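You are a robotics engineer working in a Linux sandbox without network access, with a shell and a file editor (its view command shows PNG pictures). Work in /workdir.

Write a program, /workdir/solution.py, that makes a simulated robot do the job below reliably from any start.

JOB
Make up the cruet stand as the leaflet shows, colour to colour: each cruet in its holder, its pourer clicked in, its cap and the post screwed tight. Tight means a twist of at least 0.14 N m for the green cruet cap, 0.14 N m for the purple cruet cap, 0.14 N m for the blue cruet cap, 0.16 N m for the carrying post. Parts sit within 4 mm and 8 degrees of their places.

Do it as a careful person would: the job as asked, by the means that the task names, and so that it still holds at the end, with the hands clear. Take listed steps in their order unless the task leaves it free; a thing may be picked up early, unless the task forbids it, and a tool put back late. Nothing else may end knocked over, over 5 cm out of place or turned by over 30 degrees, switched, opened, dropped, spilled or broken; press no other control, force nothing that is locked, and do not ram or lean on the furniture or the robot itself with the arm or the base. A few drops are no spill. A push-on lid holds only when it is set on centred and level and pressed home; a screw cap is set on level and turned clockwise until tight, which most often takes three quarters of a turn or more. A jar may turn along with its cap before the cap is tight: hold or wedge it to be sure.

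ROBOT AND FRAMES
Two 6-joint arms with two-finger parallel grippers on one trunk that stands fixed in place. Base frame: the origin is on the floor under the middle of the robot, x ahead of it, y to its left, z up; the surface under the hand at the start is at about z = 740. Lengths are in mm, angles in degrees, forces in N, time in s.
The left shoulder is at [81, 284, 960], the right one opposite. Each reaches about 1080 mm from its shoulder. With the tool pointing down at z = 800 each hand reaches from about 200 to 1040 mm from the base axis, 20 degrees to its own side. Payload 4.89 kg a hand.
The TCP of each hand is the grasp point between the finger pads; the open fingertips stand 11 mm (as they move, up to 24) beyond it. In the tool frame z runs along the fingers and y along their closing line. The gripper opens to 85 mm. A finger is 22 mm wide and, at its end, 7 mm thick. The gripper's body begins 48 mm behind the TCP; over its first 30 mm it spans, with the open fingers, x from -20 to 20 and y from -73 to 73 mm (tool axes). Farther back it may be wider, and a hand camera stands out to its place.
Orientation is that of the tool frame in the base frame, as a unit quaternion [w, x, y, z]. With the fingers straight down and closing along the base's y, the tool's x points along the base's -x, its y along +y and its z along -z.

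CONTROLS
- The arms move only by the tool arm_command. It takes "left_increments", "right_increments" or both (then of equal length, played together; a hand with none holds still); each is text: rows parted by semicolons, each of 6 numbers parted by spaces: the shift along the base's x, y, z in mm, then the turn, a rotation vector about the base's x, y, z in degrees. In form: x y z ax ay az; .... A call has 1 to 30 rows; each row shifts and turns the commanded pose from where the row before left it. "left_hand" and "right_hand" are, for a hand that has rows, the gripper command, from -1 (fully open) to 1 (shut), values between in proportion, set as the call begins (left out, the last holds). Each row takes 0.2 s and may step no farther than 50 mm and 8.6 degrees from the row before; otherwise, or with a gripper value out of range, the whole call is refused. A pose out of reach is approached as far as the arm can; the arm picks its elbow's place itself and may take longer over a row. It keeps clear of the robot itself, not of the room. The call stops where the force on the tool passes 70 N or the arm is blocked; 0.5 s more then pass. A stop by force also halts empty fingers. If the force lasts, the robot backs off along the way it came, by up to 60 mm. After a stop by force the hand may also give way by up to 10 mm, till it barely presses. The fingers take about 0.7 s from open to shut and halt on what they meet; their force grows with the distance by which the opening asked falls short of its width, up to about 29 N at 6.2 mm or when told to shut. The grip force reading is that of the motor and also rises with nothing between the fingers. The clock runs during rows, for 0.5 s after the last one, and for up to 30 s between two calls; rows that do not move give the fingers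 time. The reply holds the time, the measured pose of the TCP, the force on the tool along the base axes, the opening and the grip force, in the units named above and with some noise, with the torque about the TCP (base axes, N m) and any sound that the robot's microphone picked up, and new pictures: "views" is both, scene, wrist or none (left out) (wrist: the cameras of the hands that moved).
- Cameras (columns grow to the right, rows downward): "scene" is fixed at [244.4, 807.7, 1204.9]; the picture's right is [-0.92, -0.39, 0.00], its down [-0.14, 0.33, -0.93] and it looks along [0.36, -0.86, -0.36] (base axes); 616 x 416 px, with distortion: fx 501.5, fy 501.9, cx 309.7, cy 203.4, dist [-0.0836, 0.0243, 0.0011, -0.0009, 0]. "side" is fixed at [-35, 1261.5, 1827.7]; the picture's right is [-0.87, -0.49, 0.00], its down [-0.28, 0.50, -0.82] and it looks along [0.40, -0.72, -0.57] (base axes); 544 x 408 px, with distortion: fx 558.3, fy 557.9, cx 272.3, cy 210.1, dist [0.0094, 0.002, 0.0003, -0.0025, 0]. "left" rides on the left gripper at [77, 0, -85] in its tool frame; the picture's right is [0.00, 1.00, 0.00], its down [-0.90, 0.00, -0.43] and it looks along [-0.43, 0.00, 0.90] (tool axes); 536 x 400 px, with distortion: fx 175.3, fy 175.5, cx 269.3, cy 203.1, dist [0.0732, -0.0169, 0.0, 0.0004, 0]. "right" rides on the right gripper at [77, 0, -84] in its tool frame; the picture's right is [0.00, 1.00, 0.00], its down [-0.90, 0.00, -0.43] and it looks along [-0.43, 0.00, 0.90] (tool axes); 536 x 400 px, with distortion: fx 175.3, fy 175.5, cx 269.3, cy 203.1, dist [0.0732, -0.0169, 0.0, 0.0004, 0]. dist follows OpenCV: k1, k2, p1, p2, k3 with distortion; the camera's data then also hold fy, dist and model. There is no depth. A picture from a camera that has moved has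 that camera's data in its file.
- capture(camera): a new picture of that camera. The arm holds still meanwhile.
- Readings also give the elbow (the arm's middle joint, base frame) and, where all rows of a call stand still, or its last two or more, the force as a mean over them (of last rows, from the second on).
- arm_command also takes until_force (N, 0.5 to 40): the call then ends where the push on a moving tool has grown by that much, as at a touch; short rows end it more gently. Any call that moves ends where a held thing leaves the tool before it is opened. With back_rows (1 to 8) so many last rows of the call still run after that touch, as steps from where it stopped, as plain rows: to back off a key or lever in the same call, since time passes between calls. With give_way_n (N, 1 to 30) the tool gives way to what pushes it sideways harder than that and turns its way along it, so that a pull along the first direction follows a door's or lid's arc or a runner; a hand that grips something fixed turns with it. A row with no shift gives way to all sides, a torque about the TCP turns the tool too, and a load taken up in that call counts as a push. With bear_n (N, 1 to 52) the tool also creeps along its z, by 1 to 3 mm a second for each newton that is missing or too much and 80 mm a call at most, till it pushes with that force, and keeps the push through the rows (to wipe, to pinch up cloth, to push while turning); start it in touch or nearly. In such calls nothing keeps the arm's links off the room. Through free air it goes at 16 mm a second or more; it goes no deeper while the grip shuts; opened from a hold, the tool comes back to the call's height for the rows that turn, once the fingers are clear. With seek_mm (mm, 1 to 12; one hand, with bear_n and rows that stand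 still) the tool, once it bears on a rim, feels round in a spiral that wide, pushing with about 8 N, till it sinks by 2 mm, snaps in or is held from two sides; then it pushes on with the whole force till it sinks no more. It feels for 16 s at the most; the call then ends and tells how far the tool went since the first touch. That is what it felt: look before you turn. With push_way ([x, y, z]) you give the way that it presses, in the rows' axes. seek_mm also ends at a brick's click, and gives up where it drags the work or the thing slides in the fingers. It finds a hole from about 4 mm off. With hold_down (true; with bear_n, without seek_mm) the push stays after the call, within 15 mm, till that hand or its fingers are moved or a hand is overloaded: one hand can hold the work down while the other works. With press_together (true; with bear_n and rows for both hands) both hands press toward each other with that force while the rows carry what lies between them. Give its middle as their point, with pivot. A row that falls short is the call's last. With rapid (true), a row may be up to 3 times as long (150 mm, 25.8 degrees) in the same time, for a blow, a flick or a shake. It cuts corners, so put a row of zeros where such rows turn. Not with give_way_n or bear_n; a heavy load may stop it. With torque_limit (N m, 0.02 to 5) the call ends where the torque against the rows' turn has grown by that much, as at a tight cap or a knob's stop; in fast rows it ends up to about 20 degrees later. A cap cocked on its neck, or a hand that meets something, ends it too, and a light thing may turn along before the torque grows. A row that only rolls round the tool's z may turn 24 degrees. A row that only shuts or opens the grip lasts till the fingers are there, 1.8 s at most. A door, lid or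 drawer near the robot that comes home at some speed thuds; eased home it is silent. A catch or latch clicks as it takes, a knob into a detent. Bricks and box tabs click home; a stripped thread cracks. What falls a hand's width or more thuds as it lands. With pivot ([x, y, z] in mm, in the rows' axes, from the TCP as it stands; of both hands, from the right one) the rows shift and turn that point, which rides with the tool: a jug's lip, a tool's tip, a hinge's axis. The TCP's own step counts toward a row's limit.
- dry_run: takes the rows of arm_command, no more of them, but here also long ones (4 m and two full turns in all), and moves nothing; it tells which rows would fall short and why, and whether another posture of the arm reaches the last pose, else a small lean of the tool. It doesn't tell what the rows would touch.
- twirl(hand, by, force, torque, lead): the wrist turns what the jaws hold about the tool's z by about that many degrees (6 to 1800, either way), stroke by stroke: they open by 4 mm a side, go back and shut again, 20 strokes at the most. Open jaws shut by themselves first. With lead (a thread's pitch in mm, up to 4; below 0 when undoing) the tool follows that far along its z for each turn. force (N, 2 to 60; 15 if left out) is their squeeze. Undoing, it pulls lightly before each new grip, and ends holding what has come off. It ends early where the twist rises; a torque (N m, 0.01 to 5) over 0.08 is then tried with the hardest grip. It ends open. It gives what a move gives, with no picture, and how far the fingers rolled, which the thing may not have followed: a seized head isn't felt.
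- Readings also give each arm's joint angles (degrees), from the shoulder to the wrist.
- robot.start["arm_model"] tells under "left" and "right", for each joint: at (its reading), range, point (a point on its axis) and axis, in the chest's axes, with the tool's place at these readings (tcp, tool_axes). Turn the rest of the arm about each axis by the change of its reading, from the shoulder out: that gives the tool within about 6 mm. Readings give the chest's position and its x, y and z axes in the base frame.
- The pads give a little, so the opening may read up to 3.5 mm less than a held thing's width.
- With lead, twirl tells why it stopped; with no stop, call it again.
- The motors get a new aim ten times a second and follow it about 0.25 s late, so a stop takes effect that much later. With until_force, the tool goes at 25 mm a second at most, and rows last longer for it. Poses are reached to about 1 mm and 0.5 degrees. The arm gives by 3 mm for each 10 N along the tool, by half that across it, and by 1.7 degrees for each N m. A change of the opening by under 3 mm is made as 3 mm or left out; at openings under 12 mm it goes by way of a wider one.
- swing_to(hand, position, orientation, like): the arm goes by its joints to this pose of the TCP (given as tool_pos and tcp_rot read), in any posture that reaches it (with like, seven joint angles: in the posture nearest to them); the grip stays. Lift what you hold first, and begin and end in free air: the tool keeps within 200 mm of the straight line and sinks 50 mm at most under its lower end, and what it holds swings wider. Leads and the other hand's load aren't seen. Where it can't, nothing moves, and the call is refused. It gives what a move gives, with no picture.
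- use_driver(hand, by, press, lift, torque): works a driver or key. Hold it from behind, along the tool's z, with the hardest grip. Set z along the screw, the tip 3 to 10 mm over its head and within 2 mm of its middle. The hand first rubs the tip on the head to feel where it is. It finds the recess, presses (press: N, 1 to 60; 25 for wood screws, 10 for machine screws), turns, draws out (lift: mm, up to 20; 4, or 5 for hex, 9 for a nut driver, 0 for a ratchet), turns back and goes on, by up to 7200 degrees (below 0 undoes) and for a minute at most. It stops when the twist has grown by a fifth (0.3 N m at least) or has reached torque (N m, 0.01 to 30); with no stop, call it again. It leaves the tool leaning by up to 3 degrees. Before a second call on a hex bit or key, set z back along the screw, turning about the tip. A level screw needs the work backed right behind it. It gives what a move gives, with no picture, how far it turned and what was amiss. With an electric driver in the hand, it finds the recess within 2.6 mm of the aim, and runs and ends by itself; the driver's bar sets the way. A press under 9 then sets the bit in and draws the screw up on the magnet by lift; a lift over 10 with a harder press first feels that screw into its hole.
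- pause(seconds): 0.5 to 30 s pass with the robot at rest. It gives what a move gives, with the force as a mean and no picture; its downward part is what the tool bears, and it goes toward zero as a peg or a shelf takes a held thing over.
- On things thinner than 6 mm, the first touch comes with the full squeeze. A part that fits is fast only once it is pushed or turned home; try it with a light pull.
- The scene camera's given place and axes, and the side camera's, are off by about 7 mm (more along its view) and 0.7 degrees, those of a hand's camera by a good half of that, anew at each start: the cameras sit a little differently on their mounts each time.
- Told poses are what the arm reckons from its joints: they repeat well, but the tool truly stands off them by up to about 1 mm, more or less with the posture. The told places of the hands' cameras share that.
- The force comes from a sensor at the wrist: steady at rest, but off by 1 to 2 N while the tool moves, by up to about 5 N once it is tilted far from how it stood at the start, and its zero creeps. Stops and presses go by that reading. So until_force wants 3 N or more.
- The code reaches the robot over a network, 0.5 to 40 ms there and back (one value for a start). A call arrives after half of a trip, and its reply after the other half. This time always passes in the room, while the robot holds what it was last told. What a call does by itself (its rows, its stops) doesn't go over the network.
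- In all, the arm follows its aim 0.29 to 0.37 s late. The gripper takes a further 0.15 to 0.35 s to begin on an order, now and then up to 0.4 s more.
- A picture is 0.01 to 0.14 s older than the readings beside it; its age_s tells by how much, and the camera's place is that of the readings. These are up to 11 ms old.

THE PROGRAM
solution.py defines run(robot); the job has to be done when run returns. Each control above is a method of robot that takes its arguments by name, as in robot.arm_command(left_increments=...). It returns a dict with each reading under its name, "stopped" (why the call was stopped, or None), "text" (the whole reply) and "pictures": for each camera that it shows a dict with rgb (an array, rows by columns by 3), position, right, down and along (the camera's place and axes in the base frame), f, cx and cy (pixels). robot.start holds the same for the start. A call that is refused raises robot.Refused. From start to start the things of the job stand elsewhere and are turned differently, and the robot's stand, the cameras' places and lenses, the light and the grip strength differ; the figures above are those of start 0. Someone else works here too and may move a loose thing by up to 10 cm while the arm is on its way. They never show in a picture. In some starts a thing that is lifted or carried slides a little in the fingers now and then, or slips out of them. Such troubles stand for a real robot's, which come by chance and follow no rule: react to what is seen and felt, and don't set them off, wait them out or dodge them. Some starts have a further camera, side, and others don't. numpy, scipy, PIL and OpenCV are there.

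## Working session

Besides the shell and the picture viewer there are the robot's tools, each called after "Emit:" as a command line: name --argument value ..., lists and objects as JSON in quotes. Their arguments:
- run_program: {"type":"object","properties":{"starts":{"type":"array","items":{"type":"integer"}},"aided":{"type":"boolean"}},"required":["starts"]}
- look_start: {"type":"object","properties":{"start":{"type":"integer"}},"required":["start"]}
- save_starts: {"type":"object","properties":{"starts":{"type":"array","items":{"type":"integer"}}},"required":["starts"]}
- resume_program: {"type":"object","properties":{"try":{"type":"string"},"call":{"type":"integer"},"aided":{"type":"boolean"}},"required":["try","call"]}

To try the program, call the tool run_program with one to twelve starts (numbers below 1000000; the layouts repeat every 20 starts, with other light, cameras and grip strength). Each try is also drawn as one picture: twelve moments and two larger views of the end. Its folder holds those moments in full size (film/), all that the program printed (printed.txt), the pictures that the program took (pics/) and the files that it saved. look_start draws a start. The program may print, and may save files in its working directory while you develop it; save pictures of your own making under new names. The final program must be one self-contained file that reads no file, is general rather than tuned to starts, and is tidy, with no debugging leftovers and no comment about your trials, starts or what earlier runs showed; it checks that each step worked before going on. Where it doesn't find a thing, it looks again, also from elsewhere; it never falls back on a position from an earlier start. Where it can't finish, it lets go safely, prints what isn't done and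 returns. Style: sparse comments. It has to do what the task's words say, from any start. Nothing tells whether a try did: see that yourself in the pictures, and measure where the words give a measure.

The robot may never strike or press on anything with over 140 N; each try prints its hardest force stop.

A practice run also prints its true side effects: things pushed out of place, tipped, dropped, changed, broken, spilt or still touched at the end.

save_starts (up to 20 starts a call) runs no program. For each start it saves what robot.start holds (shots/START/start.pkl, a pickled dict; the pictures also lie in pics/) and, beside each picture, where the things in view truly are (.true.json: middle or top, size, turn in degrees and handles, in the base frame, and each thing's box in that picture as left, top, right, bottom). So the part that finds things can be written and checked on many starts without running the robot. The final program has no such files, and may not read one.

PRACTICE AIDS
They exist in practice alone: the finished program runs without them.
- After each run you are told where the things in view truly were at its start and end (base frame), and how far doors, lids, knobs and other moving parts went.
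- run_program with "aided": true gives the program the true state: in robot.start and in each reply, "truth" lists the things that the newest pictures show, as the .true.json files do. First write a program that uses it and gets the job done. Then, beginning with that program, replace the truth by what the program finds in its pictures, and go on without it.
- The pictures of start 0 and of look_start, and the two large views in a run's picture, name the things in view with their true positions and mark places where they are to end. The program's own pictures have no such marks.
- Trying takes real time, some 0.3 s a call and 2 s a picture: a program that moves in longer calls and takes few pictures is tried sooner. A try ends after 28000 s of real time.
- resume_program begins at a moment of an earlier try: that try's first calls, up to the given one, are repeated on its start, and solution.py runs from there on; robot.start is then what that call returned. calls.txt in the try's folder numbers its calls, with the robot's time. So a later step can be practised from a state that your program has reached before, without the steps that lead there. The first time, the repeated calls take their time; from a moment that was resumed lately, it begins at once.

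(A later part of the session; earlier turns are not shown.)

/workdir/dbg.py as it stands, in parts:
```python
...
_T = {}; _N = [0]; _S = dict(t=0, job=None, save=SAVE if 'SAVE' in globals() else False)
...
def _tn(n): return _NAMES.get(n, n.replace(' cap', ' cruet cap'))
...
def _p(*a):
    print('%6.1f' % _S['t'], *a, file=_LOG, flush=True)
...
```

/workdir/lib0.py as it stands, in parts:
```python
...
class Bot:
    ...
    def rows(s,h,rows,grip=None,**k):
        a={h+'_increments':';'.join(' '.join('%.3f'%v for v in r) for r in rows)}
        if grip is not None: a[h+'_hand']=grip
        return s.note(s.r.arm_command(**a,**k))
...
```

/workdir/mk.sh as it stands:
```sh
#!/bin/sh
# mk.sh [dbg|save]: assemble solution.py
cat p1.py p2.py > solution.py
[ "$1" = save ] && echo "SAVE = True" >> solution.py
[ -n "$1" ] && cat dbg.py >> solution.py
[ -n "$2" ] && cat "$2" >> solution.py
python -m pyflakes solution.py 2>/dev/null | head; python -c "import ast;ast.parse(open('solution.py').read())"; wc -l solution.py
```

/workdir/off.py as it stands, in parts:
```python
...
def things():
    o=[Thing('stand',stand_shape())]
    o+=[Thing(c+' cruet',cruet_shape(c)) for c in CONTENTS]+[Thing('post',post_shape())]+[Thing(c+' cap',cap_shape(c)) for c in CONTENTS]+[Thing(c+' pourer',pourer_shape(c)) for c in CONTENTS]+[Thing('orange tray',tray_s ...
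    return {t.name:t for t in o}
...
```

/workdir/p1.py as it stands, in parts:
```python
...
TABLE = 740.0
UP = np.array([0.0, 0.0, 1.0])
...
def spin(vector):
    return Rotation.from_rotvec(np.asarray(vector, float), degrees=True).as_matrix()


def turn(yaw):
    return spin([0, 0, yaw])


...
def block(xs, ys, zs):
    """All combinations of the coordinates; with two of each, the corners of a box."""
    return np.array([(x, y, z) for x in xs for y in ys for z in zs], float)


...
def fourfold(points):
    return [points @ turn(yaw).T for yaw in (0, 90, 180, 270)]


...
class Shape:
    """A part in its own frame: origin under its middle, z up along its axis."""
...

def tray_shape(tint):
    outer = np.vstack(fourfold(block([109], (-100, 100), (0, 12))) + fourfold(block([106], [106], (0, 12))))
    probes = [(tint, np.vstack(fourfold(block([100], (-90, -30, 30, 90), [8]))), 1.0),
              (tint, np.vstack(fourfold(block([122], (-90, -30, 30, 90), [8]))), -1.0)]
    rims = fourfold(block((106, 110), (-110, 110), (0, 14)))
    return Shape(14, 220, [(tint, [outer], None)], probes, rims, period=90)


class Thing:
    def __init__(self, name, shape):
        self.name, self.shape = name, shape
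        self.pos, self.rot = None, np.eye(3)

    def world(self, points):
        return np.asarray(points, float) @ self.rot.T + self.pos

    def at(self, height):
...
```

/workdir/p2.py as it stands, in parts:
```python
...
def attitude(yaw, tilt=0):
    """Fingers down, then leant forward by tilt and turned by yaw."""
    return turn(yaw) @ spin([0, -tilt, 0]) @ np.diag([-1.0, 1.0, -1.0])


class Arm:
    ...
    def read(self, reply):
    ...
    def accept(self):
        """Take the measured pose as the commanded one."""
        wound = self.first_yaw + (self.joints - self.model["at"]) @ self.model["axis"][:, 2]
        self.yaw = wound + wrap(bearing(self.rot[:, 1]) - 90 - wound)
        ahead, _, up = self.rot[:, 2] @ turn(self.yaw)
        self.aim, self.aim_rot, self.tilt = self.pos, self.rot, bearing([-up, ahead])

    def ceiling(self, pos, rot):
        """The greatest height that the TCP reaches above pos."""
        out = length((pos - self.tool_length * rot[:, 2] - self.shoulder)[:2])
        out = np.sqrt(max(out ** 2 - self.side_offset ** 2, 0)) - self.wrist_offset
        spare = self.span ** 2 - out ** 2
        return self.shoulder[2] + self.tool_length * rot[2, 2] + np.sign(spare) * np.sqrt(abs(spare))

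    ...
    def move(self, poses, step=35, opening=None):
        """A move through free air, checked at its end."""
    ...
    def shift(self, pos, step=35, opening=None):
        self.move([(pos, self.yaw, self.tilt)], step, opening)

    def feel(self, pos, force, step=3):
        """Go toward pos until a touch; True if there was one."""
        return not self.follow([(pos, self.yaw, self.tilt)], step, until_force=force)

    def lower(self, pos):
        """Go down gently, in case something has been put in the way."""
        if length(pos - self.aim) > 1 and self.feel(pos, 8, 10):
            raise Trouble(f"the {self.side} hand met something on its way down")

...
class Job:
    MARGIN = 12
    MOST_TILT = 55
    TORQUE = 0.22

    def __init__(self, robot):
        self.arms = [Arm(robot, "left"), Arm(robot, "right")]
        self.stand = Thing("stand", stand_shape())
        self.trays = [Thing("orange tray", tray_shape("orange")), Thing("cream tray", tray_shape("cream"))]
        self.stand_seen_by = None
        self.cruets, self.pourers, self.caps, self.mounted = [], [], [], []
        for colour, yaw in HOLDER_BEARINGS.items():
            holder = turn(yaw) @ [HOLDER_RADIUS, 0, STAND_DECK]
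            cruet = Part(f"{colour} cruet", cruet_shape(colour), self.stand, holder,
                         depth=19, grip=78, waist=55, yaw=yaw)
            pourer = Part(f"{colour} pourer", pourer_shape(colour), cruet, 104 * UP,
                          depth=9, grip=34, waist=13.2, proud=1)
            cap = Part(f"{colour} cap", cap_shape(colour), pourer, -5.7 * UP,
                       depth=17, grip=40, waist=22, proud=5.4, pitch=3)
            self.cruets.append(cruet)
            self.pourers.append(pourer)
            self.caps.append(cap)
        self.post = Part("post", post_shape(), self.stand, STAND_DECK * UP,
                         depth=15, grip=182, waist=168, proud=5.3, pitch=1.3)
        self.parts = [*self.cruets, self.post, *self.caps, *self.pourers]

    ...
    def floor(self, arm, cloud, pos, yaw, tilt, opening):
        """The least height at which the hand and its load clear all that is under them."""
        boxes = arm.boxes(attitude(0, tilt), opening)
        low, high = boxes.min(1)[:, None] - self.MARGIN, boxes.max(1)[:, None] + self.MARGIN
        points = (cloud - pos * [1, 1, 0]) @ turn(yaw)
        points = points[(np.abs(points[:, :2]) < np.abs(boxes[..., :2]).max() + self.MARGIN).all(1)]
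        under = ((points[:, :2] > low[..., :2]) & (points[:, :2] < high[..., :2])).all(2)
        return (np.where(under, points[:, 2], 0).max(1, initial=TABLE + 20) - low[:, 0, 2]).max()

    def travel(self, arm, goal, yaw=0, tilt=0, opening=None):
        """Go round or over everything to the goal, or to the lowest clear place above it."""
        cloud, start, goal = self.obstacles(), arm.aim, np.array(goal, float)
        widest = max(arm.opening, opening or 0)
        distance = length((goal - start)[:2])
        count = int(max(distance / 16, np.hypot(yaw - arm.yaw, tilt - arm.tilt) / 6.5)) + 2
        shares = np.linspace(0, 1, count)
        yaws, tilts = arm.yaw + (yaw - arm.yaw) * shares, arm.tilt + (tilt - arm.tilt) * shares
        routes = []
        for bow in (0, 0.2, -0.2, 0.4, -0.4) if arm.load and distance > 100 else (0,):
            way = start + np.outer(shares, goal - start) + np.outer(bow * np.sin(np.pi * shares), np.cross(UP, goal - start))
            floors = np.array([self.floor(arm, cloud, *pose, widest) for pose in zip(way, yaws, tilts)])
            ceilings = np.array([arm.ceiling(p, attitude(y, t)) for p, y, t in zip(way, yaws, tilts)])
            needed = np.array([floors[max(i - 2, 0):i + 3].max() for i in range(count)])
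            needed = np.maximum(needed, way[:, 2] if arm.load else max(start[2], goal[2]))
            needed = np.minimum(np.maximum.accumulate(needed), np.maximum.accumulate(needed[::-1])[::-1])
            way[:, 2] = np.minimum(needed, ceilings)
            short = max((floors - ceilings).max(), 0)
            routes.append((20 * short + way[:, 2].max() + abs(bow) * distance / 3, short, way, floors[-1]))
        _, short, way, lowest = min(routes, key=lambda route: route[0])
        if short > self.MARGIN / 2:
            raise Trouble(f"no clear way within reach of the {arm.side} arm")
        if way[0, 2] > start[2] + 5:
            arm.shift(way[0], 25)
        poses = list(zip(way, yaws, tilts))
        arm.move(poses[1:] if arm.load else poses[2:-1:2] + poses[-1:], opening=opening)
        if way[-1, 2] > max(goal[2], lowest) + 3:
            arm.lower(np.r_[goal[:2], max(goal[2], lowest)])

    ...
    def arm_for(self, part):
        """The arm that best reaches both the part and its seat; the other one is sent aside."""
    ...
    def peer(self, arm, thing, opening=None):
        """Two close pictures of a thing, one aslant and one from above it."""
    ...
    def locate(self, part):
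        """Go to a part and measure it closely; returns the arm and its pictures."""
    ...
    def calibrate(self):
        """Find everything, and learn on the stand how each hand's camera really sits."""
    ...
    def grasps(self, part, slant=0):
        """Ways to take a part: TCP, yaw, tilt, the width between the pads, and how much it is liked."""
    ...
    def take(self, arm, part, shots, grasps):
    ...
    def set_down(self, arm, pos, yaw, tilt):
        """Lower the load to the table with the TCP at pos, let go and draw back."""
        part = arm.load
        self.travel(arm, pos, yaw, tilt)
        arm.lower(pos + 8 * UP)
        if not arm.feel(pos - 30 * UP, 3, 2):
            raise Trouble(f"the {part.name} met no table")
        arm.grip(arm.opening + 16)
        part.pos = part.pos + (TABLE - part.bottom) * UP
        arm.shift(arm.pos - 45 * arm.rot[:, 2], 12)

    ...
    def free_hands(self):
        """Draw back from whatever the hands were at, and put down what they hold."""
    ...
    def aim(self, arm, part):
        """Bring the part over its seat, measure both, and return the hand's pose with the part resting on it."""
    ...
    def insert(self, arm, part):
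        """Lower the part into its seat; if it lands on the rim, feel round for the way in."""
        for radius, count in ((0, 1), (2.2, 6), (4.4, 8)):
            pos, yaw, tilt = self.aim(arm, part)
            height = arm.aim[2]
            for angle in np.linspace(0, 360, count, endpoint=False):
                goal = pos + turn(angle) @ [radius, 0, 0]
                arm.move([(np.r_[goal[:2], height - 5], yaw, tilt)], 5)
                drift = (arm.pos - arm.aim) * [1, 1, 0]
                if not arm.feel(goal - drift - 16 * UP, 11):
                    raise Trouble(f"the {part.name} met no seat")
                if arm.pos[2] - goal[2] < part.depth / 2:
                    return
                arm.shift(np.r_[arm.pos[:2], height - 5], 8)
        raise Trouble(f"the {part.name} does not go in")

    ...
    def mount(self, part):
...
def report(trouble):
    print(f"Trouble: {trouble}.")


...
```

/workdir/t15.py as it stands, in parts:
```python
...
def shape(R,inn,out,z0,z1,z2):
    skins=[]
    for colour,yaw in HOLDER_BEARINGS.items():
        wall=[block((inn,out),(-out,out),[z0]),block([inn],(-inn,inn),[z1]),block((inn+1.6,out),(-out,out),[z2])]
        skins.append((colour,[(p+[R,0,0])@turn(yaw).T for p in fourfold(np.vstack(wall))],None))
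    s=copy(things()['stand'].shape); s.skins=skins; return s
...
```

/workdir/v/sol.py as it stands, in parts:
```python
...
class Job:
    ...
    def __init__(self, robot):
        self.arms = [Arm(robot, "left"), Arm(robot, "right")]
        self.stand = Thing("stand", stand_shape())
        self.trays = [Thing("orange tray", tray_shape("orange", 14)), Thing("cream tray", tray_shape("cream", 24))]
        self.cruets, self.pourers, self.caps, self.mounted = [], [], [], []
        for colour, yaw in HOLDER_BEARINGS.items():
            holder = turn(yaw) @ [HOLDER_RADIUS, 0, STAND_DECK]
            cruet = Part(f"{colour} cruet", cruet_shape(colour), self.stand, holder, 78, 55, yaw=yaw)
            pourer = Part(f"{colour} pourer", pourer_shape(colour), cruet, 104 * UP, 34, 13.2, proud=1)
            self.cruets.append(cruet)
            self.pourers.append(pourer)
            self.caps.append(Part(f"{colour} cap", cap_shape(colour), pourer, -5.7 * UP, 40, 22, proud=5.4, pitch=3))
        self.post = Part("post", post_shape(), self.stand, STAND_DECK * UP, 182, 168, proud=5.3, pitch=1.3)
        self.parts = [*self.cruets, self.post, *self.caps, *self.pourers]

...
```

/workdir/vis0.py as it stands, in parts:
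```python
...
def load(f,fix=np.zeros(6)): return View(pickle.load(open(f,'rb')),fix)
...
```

```bash
cd /workdir && python - <<'E'
s=open('p1.py').read()
def rep(a,b):
    global s
    assert s.count(a)==1,(s.count(a),a)
    s=s.replace(a,b)
a=s.index('def tray_shape'); b=s.index('class Thing:')
s=s[:a]+'''def tray_shape(tint, height):
    sides = (0, height - 2)
    outer = np.vstack(fourfold(block([109], (-100, 100), sides)) + fourfold(block([106], [106], sides)))
    probes = [(tint, np.vstack(fourfold(block([100], (-90, -30, 30, 90), [8]))), 1.0),
              (tint, np.vstack(fourfold(block([122], (-90, -30, 30, 90), [height - 6]))), -1.0)]
    rims = fourfold(block((106, 110), (-110, 110), (0, height)))
    return Shape(height, 220, [(tint, [outer], None)], probes, rims, period=90)


'''+s[b:]
open('p1.py','w').write(s)
s=open('p2.py').read()
rep('''tray_shape("orange")), Thing("cream tray", tray_shape("cream"))''','''tray_shape("orange", 14)), Thing("cream tray", tray_shape("cream", 24))''')
rep('''    MARGIN = 12
''','''    MARGIN = 12
    SAG = 14  # further room under a load, which may slide in the fingers
''')
rep('''            needed = np.array([floors[max(i - 2, 0):i + 3].max() for i in range(count)])
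''','''            needed = np.array([floors[max(i - 2, 0):i + 3].max() for i in range(count)]) + sag
''')
rep('''        widest = max(arm.opening, opening or 0)
''','''        widest, sag = max(arm.opening, opening or 0), self.SAG if arm.load else 0
''')
rep('''short, way, floors[-1]))''','''short, way, floors[-1] + sag))''')
rep('''initial=TABLE + 20)''','''initial=TABLE + 24)''')
rep('''        arm.lower(pos + 8 * UP)
        if not arm.feel(pos - 30 * UP, 3, 2):
''','''        if not arm.feel(pos + 8 * UP, 6, 10) and not arm.feel(pos - 30 * UP, 3, 2):
''')
rep('''            height = arm.aim[2]
            for angle in np.linspace(0, 360, count, endpoint=False):
                goal = pos + turn(angle) @ [radius, 0, 0]
                arm.move([(np.r_[goal[:2], height - 5], yaw, tilt)], 5)
''','''            for angle in np.linspace(0, 360, count, endpoint=False):
                goal = pos + turn(angle) @ [radius, 0, 0]
                arm.move([(np.r_[goal[:2], arm.aim[2]], yaw, tilt)], 5)
''')
rep('''                arm.shift(np.r_[arm.pos[:2], height - 5], 8)
''','''                arm.shift(arm.pos + 8 * UP, 8)
''')
open('p2.py','w').write(s)
s=open('off.py').read()
rep("tray_shape('orange')","tray_shape('orange',14)");rep("tray_shape('cream')","tray_shape('cream',24)")
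open('off.py','w').write(s)
E
cat > inj.py <<'E'

# ======== drop injection
_RNG = [None]; _DROP = {}
_play0 = Arm.play
def _play(self, rows, opening=None, **o):
    n = self.load and self.load.name
    if n in _DROP and not o and opening is None and len(rows) > 2:
        share = _DROP[n]
        lateral = np.abs(np.array(rows)[:, :2]).sum() > 40
        if lateral or share < 0.12:
            del _DROP[n]; k = int(share * len(rows)) if lateral else 0
            _p('DROP', n, 'at row', k, 'of', len(rows))
            part = self.load
            if k > 0: _play0(self, rows[:k])
            rest = list(rows[k:k + 3]); w = float(self.opening); self.load = None
            _play0(self, rest, w + 10); self.accept(); self.load = part
            return _play0(self, [np.zeros(6)], 0)
    return _play0(self, rows, opening, **o)
Arm.play = _play
def _seed(robot): _RNG[0] = np.random.default_rng(int(abs(sum(robot.start['left_tool_pos']) * 1000 + sum(robot.start['right_tool_pos']) * 10 + robot.start['pictures']['left']['rgb'].astype(int).sum())))
E
cat > ds.py <<'E'

def _truth_pose(part):
    r = _T.get(_tn(part.name))
    if r is None: return
    part.rot = turn(r['yaw'] + 180) @ spin([0, r['tilt'], 0]) if r['tilt'] > 5 else turn(r['yaw'] + 90)
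    part.pos = np.array(r['centre']) - part.rot[:, 2] * part.shape.height / 2
def _assemble(self):
    rng = _RNG[0]
    self.calibrate()
    order = sorted(self.cruets, key=lambda part: self.arms[0].ceiling(part.place, attitude(0)))
    bad = rng.integers(3)
    good = [c for i, c in enumerate(order) if i != bad]
    for c in good: self.mount(c)
    todo = [self.caps[0], self.pourers[1], self.caps[1], self.pourers[2], self.caps[2], self.post, order[bad]]
    for part in todo:
        try:
            if part is not self.post and part is not order[bad]:
                base = good[rng.integers(2)]
                part.base = base
                if part.pitch: part.seat = 98.3 * UP
            arm, shots = self.locate(part)
            if part.lean > 45: continue
            self.take(arm, part, shots, self.grasps(part))
            _DROP[part.name] = rng.uniform(0, 0.8)
            self.aim(arm, part)
            self.free_hands(); continue
        except Trouble as t:
            report(t)
        try:
            self.free_hands()
            arm = self.arm_for(part); a = self.peer(arm, part, min(part.shape.width + 24, 70))
            _truth_pose(part)
            if part.pos[2] < 700: _p('SAMPLE', part.name, 'FLOOR'); part.pos = None; continue
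            arm = self.arm_for(part); b = self.peer(arm, part, min(part.shape.width + 24, 70))
            _truth_pose(part)
            _p('SAMPLE', part.name, [s.n for s in a + b], _T[_tn(part.name)]['centre'], _T[_tn(part.name)]['yaw'], _T[_tn(part.name)]['tilt'])
        except Trouble as t:
            report(t)
Job.assemble = _assemble
_run1 = run
def run(robot): _seed(robot); _run1(robot)
E
cat inj.py ds.py > x.py; ./mk.sh save x.py
```

```text
1314 solution.py
```

Emit:
run_program --starts '[140,141,142,144,147,149,152,153,156,158]' --aided true

```text
start 140: the program ran to its end; ended at 546 s after 313 calls; force stops 0; side effects: cruet cap light on the floor; cruet pourer1 on the floor; picture: runs/015_start140/film.png
truly, at the start (base frame, mm): cruet stand middle [647.0, 73.0, 758.0], turned -96.0 degrees; light soy cruet middle [569.0, 269.0, 800.0], turned -81.0 degrees; dark soy cruet middle [553.0, 368.0, 800.0], turned -81.0 degrees; vinegar cruet middle [668.0, 286.0, 800.0], turned -81.0 degrees; green pourer middle [555.0, -97.0, 758.0], turned 90.0 degrees; green cruet cap middle [650.0, -165.0, 764.0], turned 90.0 degrees; purple pourer middle [555.0, -165.0, 758.0], turned 90.0 degrees; purple cruet cap middle [650.0, -233.0, 764.0], turned 90.0 degrees; blue pourer middle [559.0, -314.0, 751.0], turned 126.0 degrees; blue cruet cap middle [650.0, -97.0, 764.0], turned 90.0 degrees; carrying post middle [655.0, 390.0, 839.0], turned 99.0 degrees; orange tray middle [605.0, -165.0, 747.0], turned -90.0 degrees; cream tray middle [610.0, 327.0, 752.0], turned -81.0 degrees
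truly, at the end (base frame, mm): cruet stand middle [647.0, 73.0, 758.0], turned -96.0 degrees; light soy cruet middle [625.0, 126.0, 812.0], turned -67.0 degrees; dark soy cruet middle [613.0, 26.0, 812.0], turned -126.0 degrees; vinegar cruet middle [408.0, 150.0, 796.0], turned -81.0 degrees; green pourer middle [507.0, 196.0, 752.0], turned 52.0 degrees; green cruet cap middle [-202.0, 3373.0, 17.0], turned -63.0 degrees; purple pourer middle [383.0, -451.0, 15.0], turned 46.0 degrees; purple cruet cap middle [641.0, -183.0, 764.0], turned 90.0 degrees; blue pourer middle [559.0, -314.0, 751.0], turned 126.0 degrees; blue cruet cap middle [687.0, -162.0, 761.0], turned 129.0 degrees; carrying post middle [853.0, 339.0, 754.0], turned 110.0 degrees; cream tray middle [610.0, 327.0, 752.0], turned -81.0 degrees; orange tray middle [605.0, -165.0, 747.0], turned -90.0 degrees
the blue cap left the fingers
the green pourer left the fingers
the green cap left the fingers
the purple pourer left the fingers
the purple cap left the fingers
the post left the fingers
the left hand met something on its way down
the blue cruet slid down in the fingers
Not done: blue cruet, post, blue cap, green cap, purple cap, blue pourer, green pourer, purple pourer

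start 141: the program ran to its end; ended at 471 s after 313 calls; force stops 0; side effects: none; picture: runs/015_start141/film.png
truly, at the start (base frame, mm): cruet stand middle [619.0, -10.0, 758.0], turned -90.0 degrees; light soy cruet middle [606.0, 230.0, 800.0], turned -108.0 degrees; dark soy cruet middle [636.0, 325.0, 800.0], turned -108.0 degrees; vinegar cruet middle [701.0, 200.0, 800.0], turned -108.0 degrees; green pourer middle [605.0, -197.0, 758.0], turned 90.0 degrees; green cruet cap middle [700.0, -265.0, 764.0], turned 90.0 degrees; purple pourer middle [605.0, -265.0, 758.0], turned 90.0 degrees; purple cruet cap middle [700.0, -333.0, 764.0], turned 90.0 degrees; blue pourer middle [563.0, -286.0, 755.0], turned -70.0 degrees; blue cruet cap middle [700.0, -197.0, 764.0], turned 90.0 degrees; carrying post middle [738.0, 298.0, 839.0], turned 72.0 degrees; cream tray middle [669.0, 263.0, 752.0], turned -108.0 degrees; orange tray middle [655.0, -265.0, 747.0], turned -90.0 degrees
truly, at the end (base frame, mm): cruet stand middle [619.0, -10.0, 758.0], turned -90.0 degrees; light soy cruet middle [590.0, 39.0, 812.0], turned -60.0 degrees; dark soy cruet middle [462.0, 153.0, 796.0], turned -124.0 degrees; vinegar cruet middle [678.0, -10.0, 812.0], turned -90.0 degrees; green pourer middle [420.0, -49.0, 752.0], turned 108.0 degrees; green cruet cap middle [745.0, -205.0, 761.0], turned 6.0 degrees; purple pourer middle [602.0, -54.0, 769.0], turned 56.0 degrees; purple cruet cap middle [681.0, -63.0, 773.0], turned 50.0 degrees; blue pourer middle [563.0, -286.0, 756.0], turned -70.0 degrees; blue cruet cap middle [618.0, -136.0, 756.0], turned -84.0 degrees; carrying post middle [738.0, 299.0, 839.0], turned 84.0 degrees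; orange tray middle [655.0, -265.0, 747.0], turned -90.0 degrees; cream tray middle [669.0, 263.0, 752.0], turned -108.0 degrees
the blue cap left the fingers
the green pourer left the fingers
the green cap left the fingers
the purple pourer left the fingers
the purple cap left the fingers
the post left the fingers
the purple cruet left the fingers
Not done: purple cruet, post, blue cap, green cap, purple cap, blue pourer, green pourer, purple pourer

start 142: the program crashed; ended at 1441 s after 848 calls; force stops 0; side effects: none; picture: runs/015_start142/film.png
truly, at the start (base frame, mm): cruet stand middle [606.0, -52.0, 758.0], turned 84.0 degrees; light soy cruet middle [605.0, 135.0, 800.0], turned -90.0 degrees; dark soy cruet middle [605.0, 235.0, 800.0], turned -90.0 degrees; vinegar cruet middle [705.0, 135.0, 800.0], turned -90.0 degrees; green pourer middle [610.0, -243.0, 758.0], turned 94.0 degrees; green cruet cap middle [709.0, -305.0, 764.0], turned 94.0 degrees; purple pourer middle [615.0, -311.0, 758.0], turned 94.0 degrees; purple cruet cap middle [714.0, -372.0, 764.0], turned 94.0 degrees; blue pourer middle [578.0, -347.0, 755.0], turned -56.0 degrees; blue cruet cap middle [705.0, -237.0, 764.0], turned 94.0 degrees; carrying post middle [710.0, 240.0, 839.0], turned 90.0 degrees; cream tray middle [655.0, 185.0, 752.0], turned -90.0 degrees; orange tray middle [664.0, -307.0, 747.0], turned -86.0 degrees
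truly, at the end (base frame, mm): cruet stand middle [607.0, -53.0, 758.0], turned 84.0 degrees; light soy cruet middle [605.0, 135.0, 800.0], turned -90.0 degrees; dark soy cruet middle [641.0, -7.0, 812.0], turned -126.0 degrees; vinegar cruet middle [705.0, 135.0, 800.0], turned -90.0 degrees; green pourer middle [598.0, -247.0, 757.0], turned 109.0 degrees; green cruet cap middle [709.0, -305.0, 764.0], turned 94.0 degrees; purple pourer middle [615.0, -310.0, 758.0], turned 94.0 degrees; purple cruet cap middle [714.0, -372.0, 764.0], turned 94.0 degrees; blue pourer middle [576.0, -348.0, 755.0], turned -146.0 degrees; blue cruet cap middle [652.0, -162.0, 760.0], turned 108.0 degrees; carrying post middle [710.0, 240.0, 839.0], turned 90.0 degrees; orange tray middle [664.0, -307.0, 747.0], turned -86.0 degrees; leaflet middle [899.0, -68.0, 873.0], turned -91.0 degrees; cream tray middle [655.0, 185.0, 752.0], turned -90.0 degrees
the blue cruet is nowhere to be seen
the blue cruet is nowhere to be seen
the blue cruet is nowhere to be seen
the blue cruet is nowhere to be seen
the blue cruet is nowhere to be seen
the blue cruet is nowhere to be seen
the blue cruet is nowhere to be seen
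the blue cruet is nowhere to be seen
the blue cruet is nowhere to be seen
the blue cruet is nowhere to be seen
the blue cruet is nowhere to be seen
the blue cruet is nowhere to be seen
the blue cap left the fingers
the green pourer left the fingers
Traceback (most recent call last):
  File "solution.py", line 1314, in run
    def run(robot): _seed(robot); _run1(robot)
                                  ~~~~~^^^^^^^
  File "solution.py", line 1252, in run
    try: _run0(_Rob(robot))
         ~~~~~^^^^^^^^^^^^^
  File "solution.py", line 1167, in run
    job.assemble()
    ~~~~~~~~~~~~^^
  File "solution.py", line 1294, in _assemble
    arm, shots = self.locate(part)
                 ~~~~~~~~~~~^^^^^^
  File "solution.py", line 814, in locate
    arm, expected = self.arm_for(part), part.middle
                    ~~~~~~~~~~~~^^^^^^
  File "solution.py", line 737, in arm_for
    worse, better = sorted(self.arms, key=ease)
                    ~~~~~~^^^^^^^^^^^^^^^^^^^^^
  File "solution.py", line 735, in ease
    reach = min(arm.ceiling(part.middle, attitude(0)), arm.ceiling(part.place, attitude(0)) + 100, TABLE + 340)
                                                                   ^^^^^^^^^^
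  File "solution.py", line 640, in place
    return self.base.world(self.seat)
           ~~~~~~~~~~~~~~~^^^^^^^^^^^
  File "solution.py", line 199, in world
    return np.asarray(points, float) @ self.rot.T + self.pos
           ~~~~~~~~~~~~~~~~~~~~~~~~~~~~~~~~~~~~~~~^~~~~~~~~~
TypeError: unsupported operand type(s) for +: 'float' and 'NoneType'

start 144: the program ran to its end; ended at 556 s after 347 calls; force stops 0; side effects: none; picture: runs/015_start144/film.png
truly, at the start (base frame, mm): cruet stand middle [783.0, -14.0, 758.0], turned -101.0 degrees; light soy cruet middle [720.0, 186.0, 800.0], turned -91.0 degrees; dark soy cruet middle [723.0, 286.0, 800.0], turned -91.0 degrees; vinegar cruet middle [820.0, 184.0, 800.0], turned -91.0 degrees; green pourer middle [717.0, -189.0, 758.0], turned 88.0 degrees; green cruet cap middle [810.0, -260.0, 764.0], turned 88.0 degrees; purple pourer middle [715.0, -257.0, 758.0], turned 88.0 degrees; purple cruet cap middle [808.0, -328.0, 764.0], turned 88.0 degrees; blue pourer middle [501.0, -296.0, 751.0], turned 158.0 degrees; blue cruet cap middle [812.0, -192.0, 764.0], turned 88.0 degrees; carrying post middle [828.0, 288.0, 839.0], turned 89.0 degrees; cream tray middle [771.0, 235.0, 752.0], turned -91.0 degrees; orange tray middle [765.0, -259.0, 747.0], turned -92.0 degrees
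truly, at the end (base frame, mm): cruet stand middle [783.0, -14.0, 758.0], turned -101.0 degrees; light soy cruet middle [571.0, 152.0, 796.0], turned -85.0 degrees; dark soy cruet middle [747.0, -57.0, 812.0], turned -131.0 degrees; vinegar cruet middle [841.0, -24.0, 812.0], turned -101.0 degrees; green pourer middle [553.0, -173.0, 752.0], turned -127.0 degrees; green cruet cap middle [904.0, -66.0, 760.0], turned -55.0 degrees; purple pourer middle [739.0, -210.0, 756.0], turned 56.0 degrees; purple cruet cap middle [783.0, -256.0, 761.0], turned -1.0 degrees; blue pourer middle [501.0, -296.0, 751.0], turned 158.0 degrees; blue cruet cap middle [760.0, 39.0, 776.0], turned -48.0 degrees; carrying post middle [732.0, -17.0, 771.0], turned 155.0 degrees
the blue cruet slid down in the fingers
the blue cap left the fingers
the green pourer left the fingers
the green cap left the fingers
the purple pourer left the fingers
the purple cap left the fingers
the post left the fingers
the green cruet slid down in the fingers
the green cruet slid down in the fingers
Not done: green cruet, post, blue cap, green cap, purple cap, blue pourer, green pourer, purple pourer

start 147: the program ran to its end; ended at 473 s after 324 calls; force stops 0; side effects: none; picture: runs/015_start147/film.png
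truly, at the start (base frame, mm): cruet stand middle [599.0, -62.0, 758.0], turned -89.0 degrees; light soy cruet middle [557.0, 143.0, 800.0], turned -89.0 degrees; dark soy cruet middle [555.0, 243.0, 800.0], turned -89.0 degrees; vinegar cruet middle [657.0, 144.0, 800.0], turned -89.0 degrees; green pourer middle [571.0, -233.0, 758.0], turned 85.0 degrees; green cruet cap middle [660.0, -308.0, 764.0], turned 85.0 degrees; purple pourer middle [566.0, -300.0, 758.0], turned 85.0 degrees; purple cruet cap middle [655.0, -376.0, 764.0], turned 85.0 degrees; blue pourer middle [465.0, -434.0, 751.0], turned -23.0 degrees; blue cruet cap middle [666.0, -240.0, 764.0], turned 85.0 degrees; carrying post middle [660.0, 249.0, 839.0], turned 91.0 degrees; cream tray middle [606.0, 193.0, 752.0], turned -89.0 degrees; orange tray middle [616.0, -304.0, 747.0], turned -95.0 degrees; leaflet middle [863.0, -98.0, 873.0], turned -87.0 degrees
truly, at the end (base frame, mm): cruet stand middle [599.0, -62.0, 758.0], turned -89.0 degrees; light soy cruet middle [570.0, -13.0, 812.0], turned -59.0 degrees; dark soy cruet middle [571.0, -113.0, 812.0], turned -119.0 degrees; vinegar cruet middle [410.0, 160.0, 796.0], turned -75.0 degrees; green pourer middle [569.0, -175.0, 751.0], turned -28.0 degrees; green cruet cap middle [579.0, -62.0, 780.0], turned 40.0 degrees; purple pourer middle [264.0, -6.0, 751.0], turned 90.0 degrees; purple cruet cap middle [596.0, -274.0, 764.0], turned -130.0 degrees; blue pourer middle [465.0, -434.0, 751.0], turned -23.0 degrees; blue cruet cap middle [547.0, -252.0, 761.0], turned 173.0 degrees; carrying post middle [747.0, 126.0, 835.0], turned 91.0 degrees; orange tray middle [616.0, -304.0, 747.0], turned -95.0 degrees; cream tray middle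 [606.0, 193.0, 752.0], turned -89.0 degrees
the blue cap left the fingers
the green pourer left the fingers
the green cap left the fingers
the purple pourer left the fingers
the purple cap left the fingers
the post left the fingers
the blue cruet slid down in the fingers
the blue cruet slid down in the fingers
Not done: blue cruet, post, blue cap, green cap, purple cap, blue pourer, green pourer, purple pourer

start 149: the program ran to its end; ended at 562 s after 360 calls; force stops 0; side effects: none; picture: runs/015_start149/film.png
truly, at the start (base frame, mm): cruet stand middle [642.0, -114.0, 758.0], turned -4.0 degrees; light soy cruet middle [672.0, 77.0, 800.0], turned -90.0 degrees; dark soy cruet middle [672.0, 177.0, 800.0], turned -90.0 degrees; vinegar cruet middle [772.0, 77.0, 800.0], turned -90.0 degrees; green pourer middle [655.0, -297.0, 758.0], turned 90.0 degrees; green cruet cap middle [750.0, -365.0, 764.0], turned 90.0 degrees; purple pourer middle [655.0, -365.0, 758.0], turned 90.0 degrees; purple cruet cap middle [750.0, -433.0, 764.0], turned 90.0 degrees; blue pourer middle [620.0, -447.0, 755.0], turned 126.0 degrees; blue cruet cap middle [750.0, -297.0, 764.0], turned 90.0 degrees; carrying post middle [777.0, 182.0, 839.0], turned 90.0 degrees; cream tray middle [722.0, 127.0, 752.0], turned -90.0 degrees; orange tray middle [705.0, -365.0, 747.0], turned -90.0 degrees
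truly, at the end (base frame, mm): cruet stand middle [642.0, -114.0, 758.0], turned -4.0 degrees; light soy cruet middle [590.0, -141.0, 812.0], turned -64.0 degrees; dark soy cruet middle [733.0, -53.0, 776.0], turned -139.0 degrees; vinegar cruet middle [646.0, -57.0, 812.0], turned -94.0 degrees; green pourer middle [408.0, 65.0, 752.0], turned 150.0 degrees; green cruet cap middle [657.0, -338.0, 764.0], turned 137.0 degrees; purple pourer middle [670.0, -107.0, 768.0], turned 146.0 degrees; purple cruet cap middle [679.0, -276.0, 764.0], turned 90.0 degrees; blue pourer middle [618.0, -448.0, 755.0], turned -144.0 degrees; blue cruet cap middle [670.0, -237.0, 757.0], turned 90.0 degrees; carrying post middle [804.0, -53.0, 835.0], turned 90.0 degrees; orange tray middle [705.0, -365.0, 747.0], turned -90.0 degrees
the blue cap left the fingers
the green pourer left the fingers
the green cap left the fingers
the purple pourer left the fingers
the purple cap left the fingers
the post left the fingers
the purple cruet left the fingers
Not done: purple cruet, post, blue cap, green cap, purple cap, blue pourer, green pourer, purple pourer

start 152: the program ran to its end; ended at 512 s after 333 calls; force stops 0; side effects: none; picture: runs/015_start152/film.png
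truly, at the start (base frame, mm): cruet stand middle [631.0, -10.0, 758.0], turned -95.0 degrees; light soy cruet middle [554.0, 189.0, 800.0], turned -89.0 degrees; dark soy cruet middle [551.0, 289.0, 800.0], turned -89.0 degrees; vinegar cruet middle [654.0, 191.0, 800.0], turned -89.0 degrees; green pourer middle [570.0, -205.0, 758.0], turned 80.0 degrees; green cruet cap middle [652.0, -288.0, 764.0], turned 80.0 degrees; purple pourer middle [558.0, -272.0, 758.0], turned 80.0 degrees; purple cruet cap middle [640.0, -355.0, 764.0], turned 80.0 degrees; blue pourer middle [466.0, -378.0, 751.0], turned -84.0 degrees; blue cruet cap middle [664.0, -221.0, 764.0], turned 80.0 degrees; carrying post middle [656.0, 296.0, 839.0], turned 91.0 degrees; cream tray middle [603.0, 240.0, 752.0], turned -89.0 degrees; orange tray middle [608.0, -280.0, 747.0], turned -100.0 degrees; leaflet middle [860.0, 44.0, 873.0], turned -90.0 degrees
truly, at the end (base frame, mm): cruet stand middle [631.0, -10.0, 758.0], turned -95.0 degrees; light soy cruet middle [578.0, 106.0, 796.0], turned -78.0 degrees; dark soy cruet middle [597.0, -58.0, 812.0], turned -125.0 degrees; vinegar cruet middle [689.0, -16.0, 812.0], turned -96.0 degrees; green pourer middle [694.0, -332.0, 756.0], turned 157.0 degrees; green cruet cap middle [580.0, -299.0, 760.0], turned -12.0 degrees; purple pourer middle [407.0, 150.0, 752.0], turned -124.0 degrees; purple cruet cap middle [610.0, -191.0, 764.0], turned 68.0 degrees; blue pourer middle [466.0, -378.0, 751.0], turned -84.0 degrees; blue cruet cap middle [690.0, -155.0, 757.0], turned 83.0 degrees; carrying post middle [642.0, 115.0, 835.0], turned 102.0 degrees; orange tray middle [608.0, -280.0, 747.0], turned -100.0 degrees; cream tray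 middle [603.0, 248.0, 752.0], turned -88.0 degrees
the blue cruet slid down in the fingers
the blue cap left the fingers
the green pourer left the fingers
the green cap left the fingers
the purple pourer left the fingers
the purple cap left the fingers
the post left the fingers
the green cruet left the fingers
Not done: green cruet, post, blue cap, green cap, purple cap, blue pourer, green pourer, purple pourer

start 153: the program ran to its end; ended at 468 s after 311 calls; force stops 0; side effects: none; picture: runs/015_start153/film.png
truly, at the start (base frame, mm): cruet stand middle [741.0, -54.0, 758.0], turned -88.0 degrees; light soy cruet middle [711.0, 146.0, 800.0], turned -97.0 degrees; dark soy cruet middle [723.0, 246.0, 800.0], turned -97.0 degrees; vinegar cruet middle [810.0, 134.0, 800.0], turned -97.0 degrees; green pourer middle [705.0, -247.0, 758.0], turned 90.0 degrees; green cruet cap middle [800.0, -315.0, 764.0], turned 90.0 degrees; purple pourer middle [705.0, -315.0, 758.0], turned 90.0 degrees; purple cruet cap middle [800.0, -383.0, 764.0], turned 90.0 degrees; blue pourer middle [627.0, -320.0, 751.0], turned 155.0 degrees; blue cruet cap middle [800.0, -247.0, 764.0], turned 90.0 degrees; carrying post middle [828.0, 238.0, 839.0], turned 83.0 degrees; orange tray middle [755.0, -315.0, 747.0], turned -90.0 degrees
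truly, at the end (base frame, mm): cruet stand middle [741.0, -54.0, 758.0], turned -88.0 degrees; light soy cruet middle [711.0, -5.0, 812.0], turned -58.0 degrees; dark soy cruet middle [714.0, -105.0, 812.0], turned -118.0 degrees; vinegar cruet middle [532.0, 151.0, 796.0], turned -87.0 degrees; green pourer middle [685.0, -40.0, 771.0], turned 90.0 degrees; green cruet cap middle [806.0, -312.0, 764.0], turned 92.0 degrees; purple pourer middle [696.0, -262.0, 757.0], turned 106.0 degrees; purple cruet cap middle [776.0, -326.0, 764.0], turned 91.0 degrees; blue pourer middle [627.0, -320.0, 751.0], turned 155.0 degrees; blue cruet cap middle [889.0, -94.0, 757.0], turned 37.0 degrees; carrying post middle [828.0, 238.0, 839.0], turned 80.0 degrees
the blue cap left the fingers
the green pourer left the fingers
the green cap left the fingers
the purple pourer left the fingers
the purple cap left the fingers
the post left the fingers
the blue cruet slid down in the fingers
the blue cruet slid down in the fingers
Not done: blue cruet, post, blue cap, green cap, purple cap, blue pourer, green pourer, purple pourer

start 156: the program ran to its end; ended at 519 s after 335 calls; force stops 0; side effects: none; picture: runs/015_start156/film.png
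truly, at the start (base frame, mm): cruet stand middle [689.0, -13.0, 758.0], turned 77.0 degrees; light soy cruet middle [705.0, 185.0, 800.0], turned -90.0 degrees; dark soy cruet middle [705.0, 285.0, 800.0], turned -90.0 degrees; vinegar cruet middle [805.0, 185.0, 800.0], turned -90.0 degrees; green pourer middle [724.0, -214.0, 758.0], turned 95.0 degrees; green cruet cap middle [825.0, -273.0, 764.0], turned 95.0 degrees; purple pourer middle [730.0, -282.0, 758.0], turned 95.0 degrees; purple cruet cap middle [831.0, -341.0, 764.0], turned 95.0 degrees; blue pourer middle [564.0, -313.0, 751.0], turned -92.0 degrees; blue cruet cap middle [818.0, -205.0, 764.0], turned 95.0 degrees; carrying post middle [810.0, 290.0, 839.0], turned 90.0 degrees; orange tray middle [780.0, -277.0, 747.0], turned -85.0 degrees; cream tray middle [755.0, 235.0, 752.0], turned -90.0 degrees
truly, at the end (base frame, mm): cruet stand middle [689.0, -13.0, 758.0], turned 77.0 degrees; light soy cruet middle [705.0, -68.0, 812.0], turned -74.0 degrees; dark soy cruet middle [723.0, 188.0, 766.0], turned 15.0 degrees; vinegar cruet middle [633.0, 1.0, 812.0], turned -104.0 degrees; green pourer middle [684.0, -220.0, 757.0], turned -134.0 degrees; green cruet cap middle [672.0, -26.0, 776.0], turned -140.0 degrees; purple pourer middle [710.0, -188.0, 755.0], turned 95.0 degrees; purple cruet cap middle [726.0, -217.0, 761.0], turned -143.0 degrees; blue pourer middle [564.0, -313.0, 751.0], turned -92.0 degrees; blue cruet cap middle [687.0, 7.0, 779.0], turned -118.0 degrees; carrying post middle [836.0, 260.0, 758.0], turned -42.0 degrees
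the blue cruet slid down in the fingers
the blue cap left the fingers
the green pourer left the fingers
the green cap left the fingers
the purple pourer left the fingers
the purple cap left the fingers
the post left the fingers
the purple cruet left the fingers
Not done: purple cruet, post, blue cap, green cap, purple cap, blue pourer, green pourer, purple pourer

start 158: the program ran to its end; ended at 533 s after 351 calls; force stops 0; side effects: none; picture: runs/015_start158/film.png
truly, at the start (base frame, mm): cruet stand middle [638.0, 48.0, 758.0], turned -85.0 degrees; light soy cruet middle [557.0, 260.0, 800.0], turned -94.0 degrees; dark soy cruet middle [565.0, 360.0, 800.0], turned -94.0 degrees; vinegar cruet middle [657.0, 252.0, 800.0], turned -94.0 degrees; green pourer middle [555.0, -147.0, 758.0], turned 91.0 degrees; green cruet cap middle [651.0, -213.0, 764.0], turned 91.0 degrees; purple pourer middle [556.0, -215.0, 758.0], turned 91.0 degrees; purple cruet cap middle [652.0, -281.0, 764.0], turned 91.0 degrees; blue pourer middle [456.0, -276.0, 751.0], turned 169.0 degrees; blue cruet cap middle [650.0, -145.0, 764.0], turned 91.0 degrees; carrying post middle [670.0, 357.0, 839.0], turned 86.0 degrees; cream tray middle [611.0, 306.0, 752.0], turned -94.0 degrees; orange tray middle [606.0, -214.0, 747.0], turned -89.0 degrees
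truly, at the end (base frame, mm): cruet stand middle [638.0, 48.0, 758.0], turned -85.0 degrees; light soy cruet middle [605.0, 95.0, 812.0], turned -55.0 degrees; dark soy cruet middle [446.0, 201.0, 762.0], turned 72.0 degrees; vinegar cruet middle [696.0, 54.0, 812.0], turned -85.0 degrees; green pourer middle [419.0, -316.0, 752.0], turned 87.0 degrees; green cruet cap middle [488.0, 52.0, 757.0], turned 79.0 degrees; purple pourer middle [473.0, -196.0, 752.0], turned 136.0 degrees; purple cruet cap middle [693.0, -146.0, 761.0], turned -12.0 degrees; blue pourer middle [456.0, -276.0, 751.0], turned 169.0 degrees; blue cruet cap middle [380.0, -104.0, 757.0], turned -164.0 degrees; carrying post middle [670.0, 357.0, 839.0], turned 83.0 degrees; cream tray middle [611.0, 306.0, 752.0], turned -94.0 degrees; orange tray middle [606.0, -214.0, 747.0], turned -89.0 degrees
the green cruet slid down in the fingers
the green cruet is no longer where it was
the blue cap left the fingers
the green pourer left the fingers
the green cap left the fingers
the purple pourer left the fingers
the purple cap left the fingers
the post left the fingers
the purple cruet left the fingers
Not done: purple cruet, post, blue cap, green cap, purple cap, blue pourer, green pourer, purple pourer
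```

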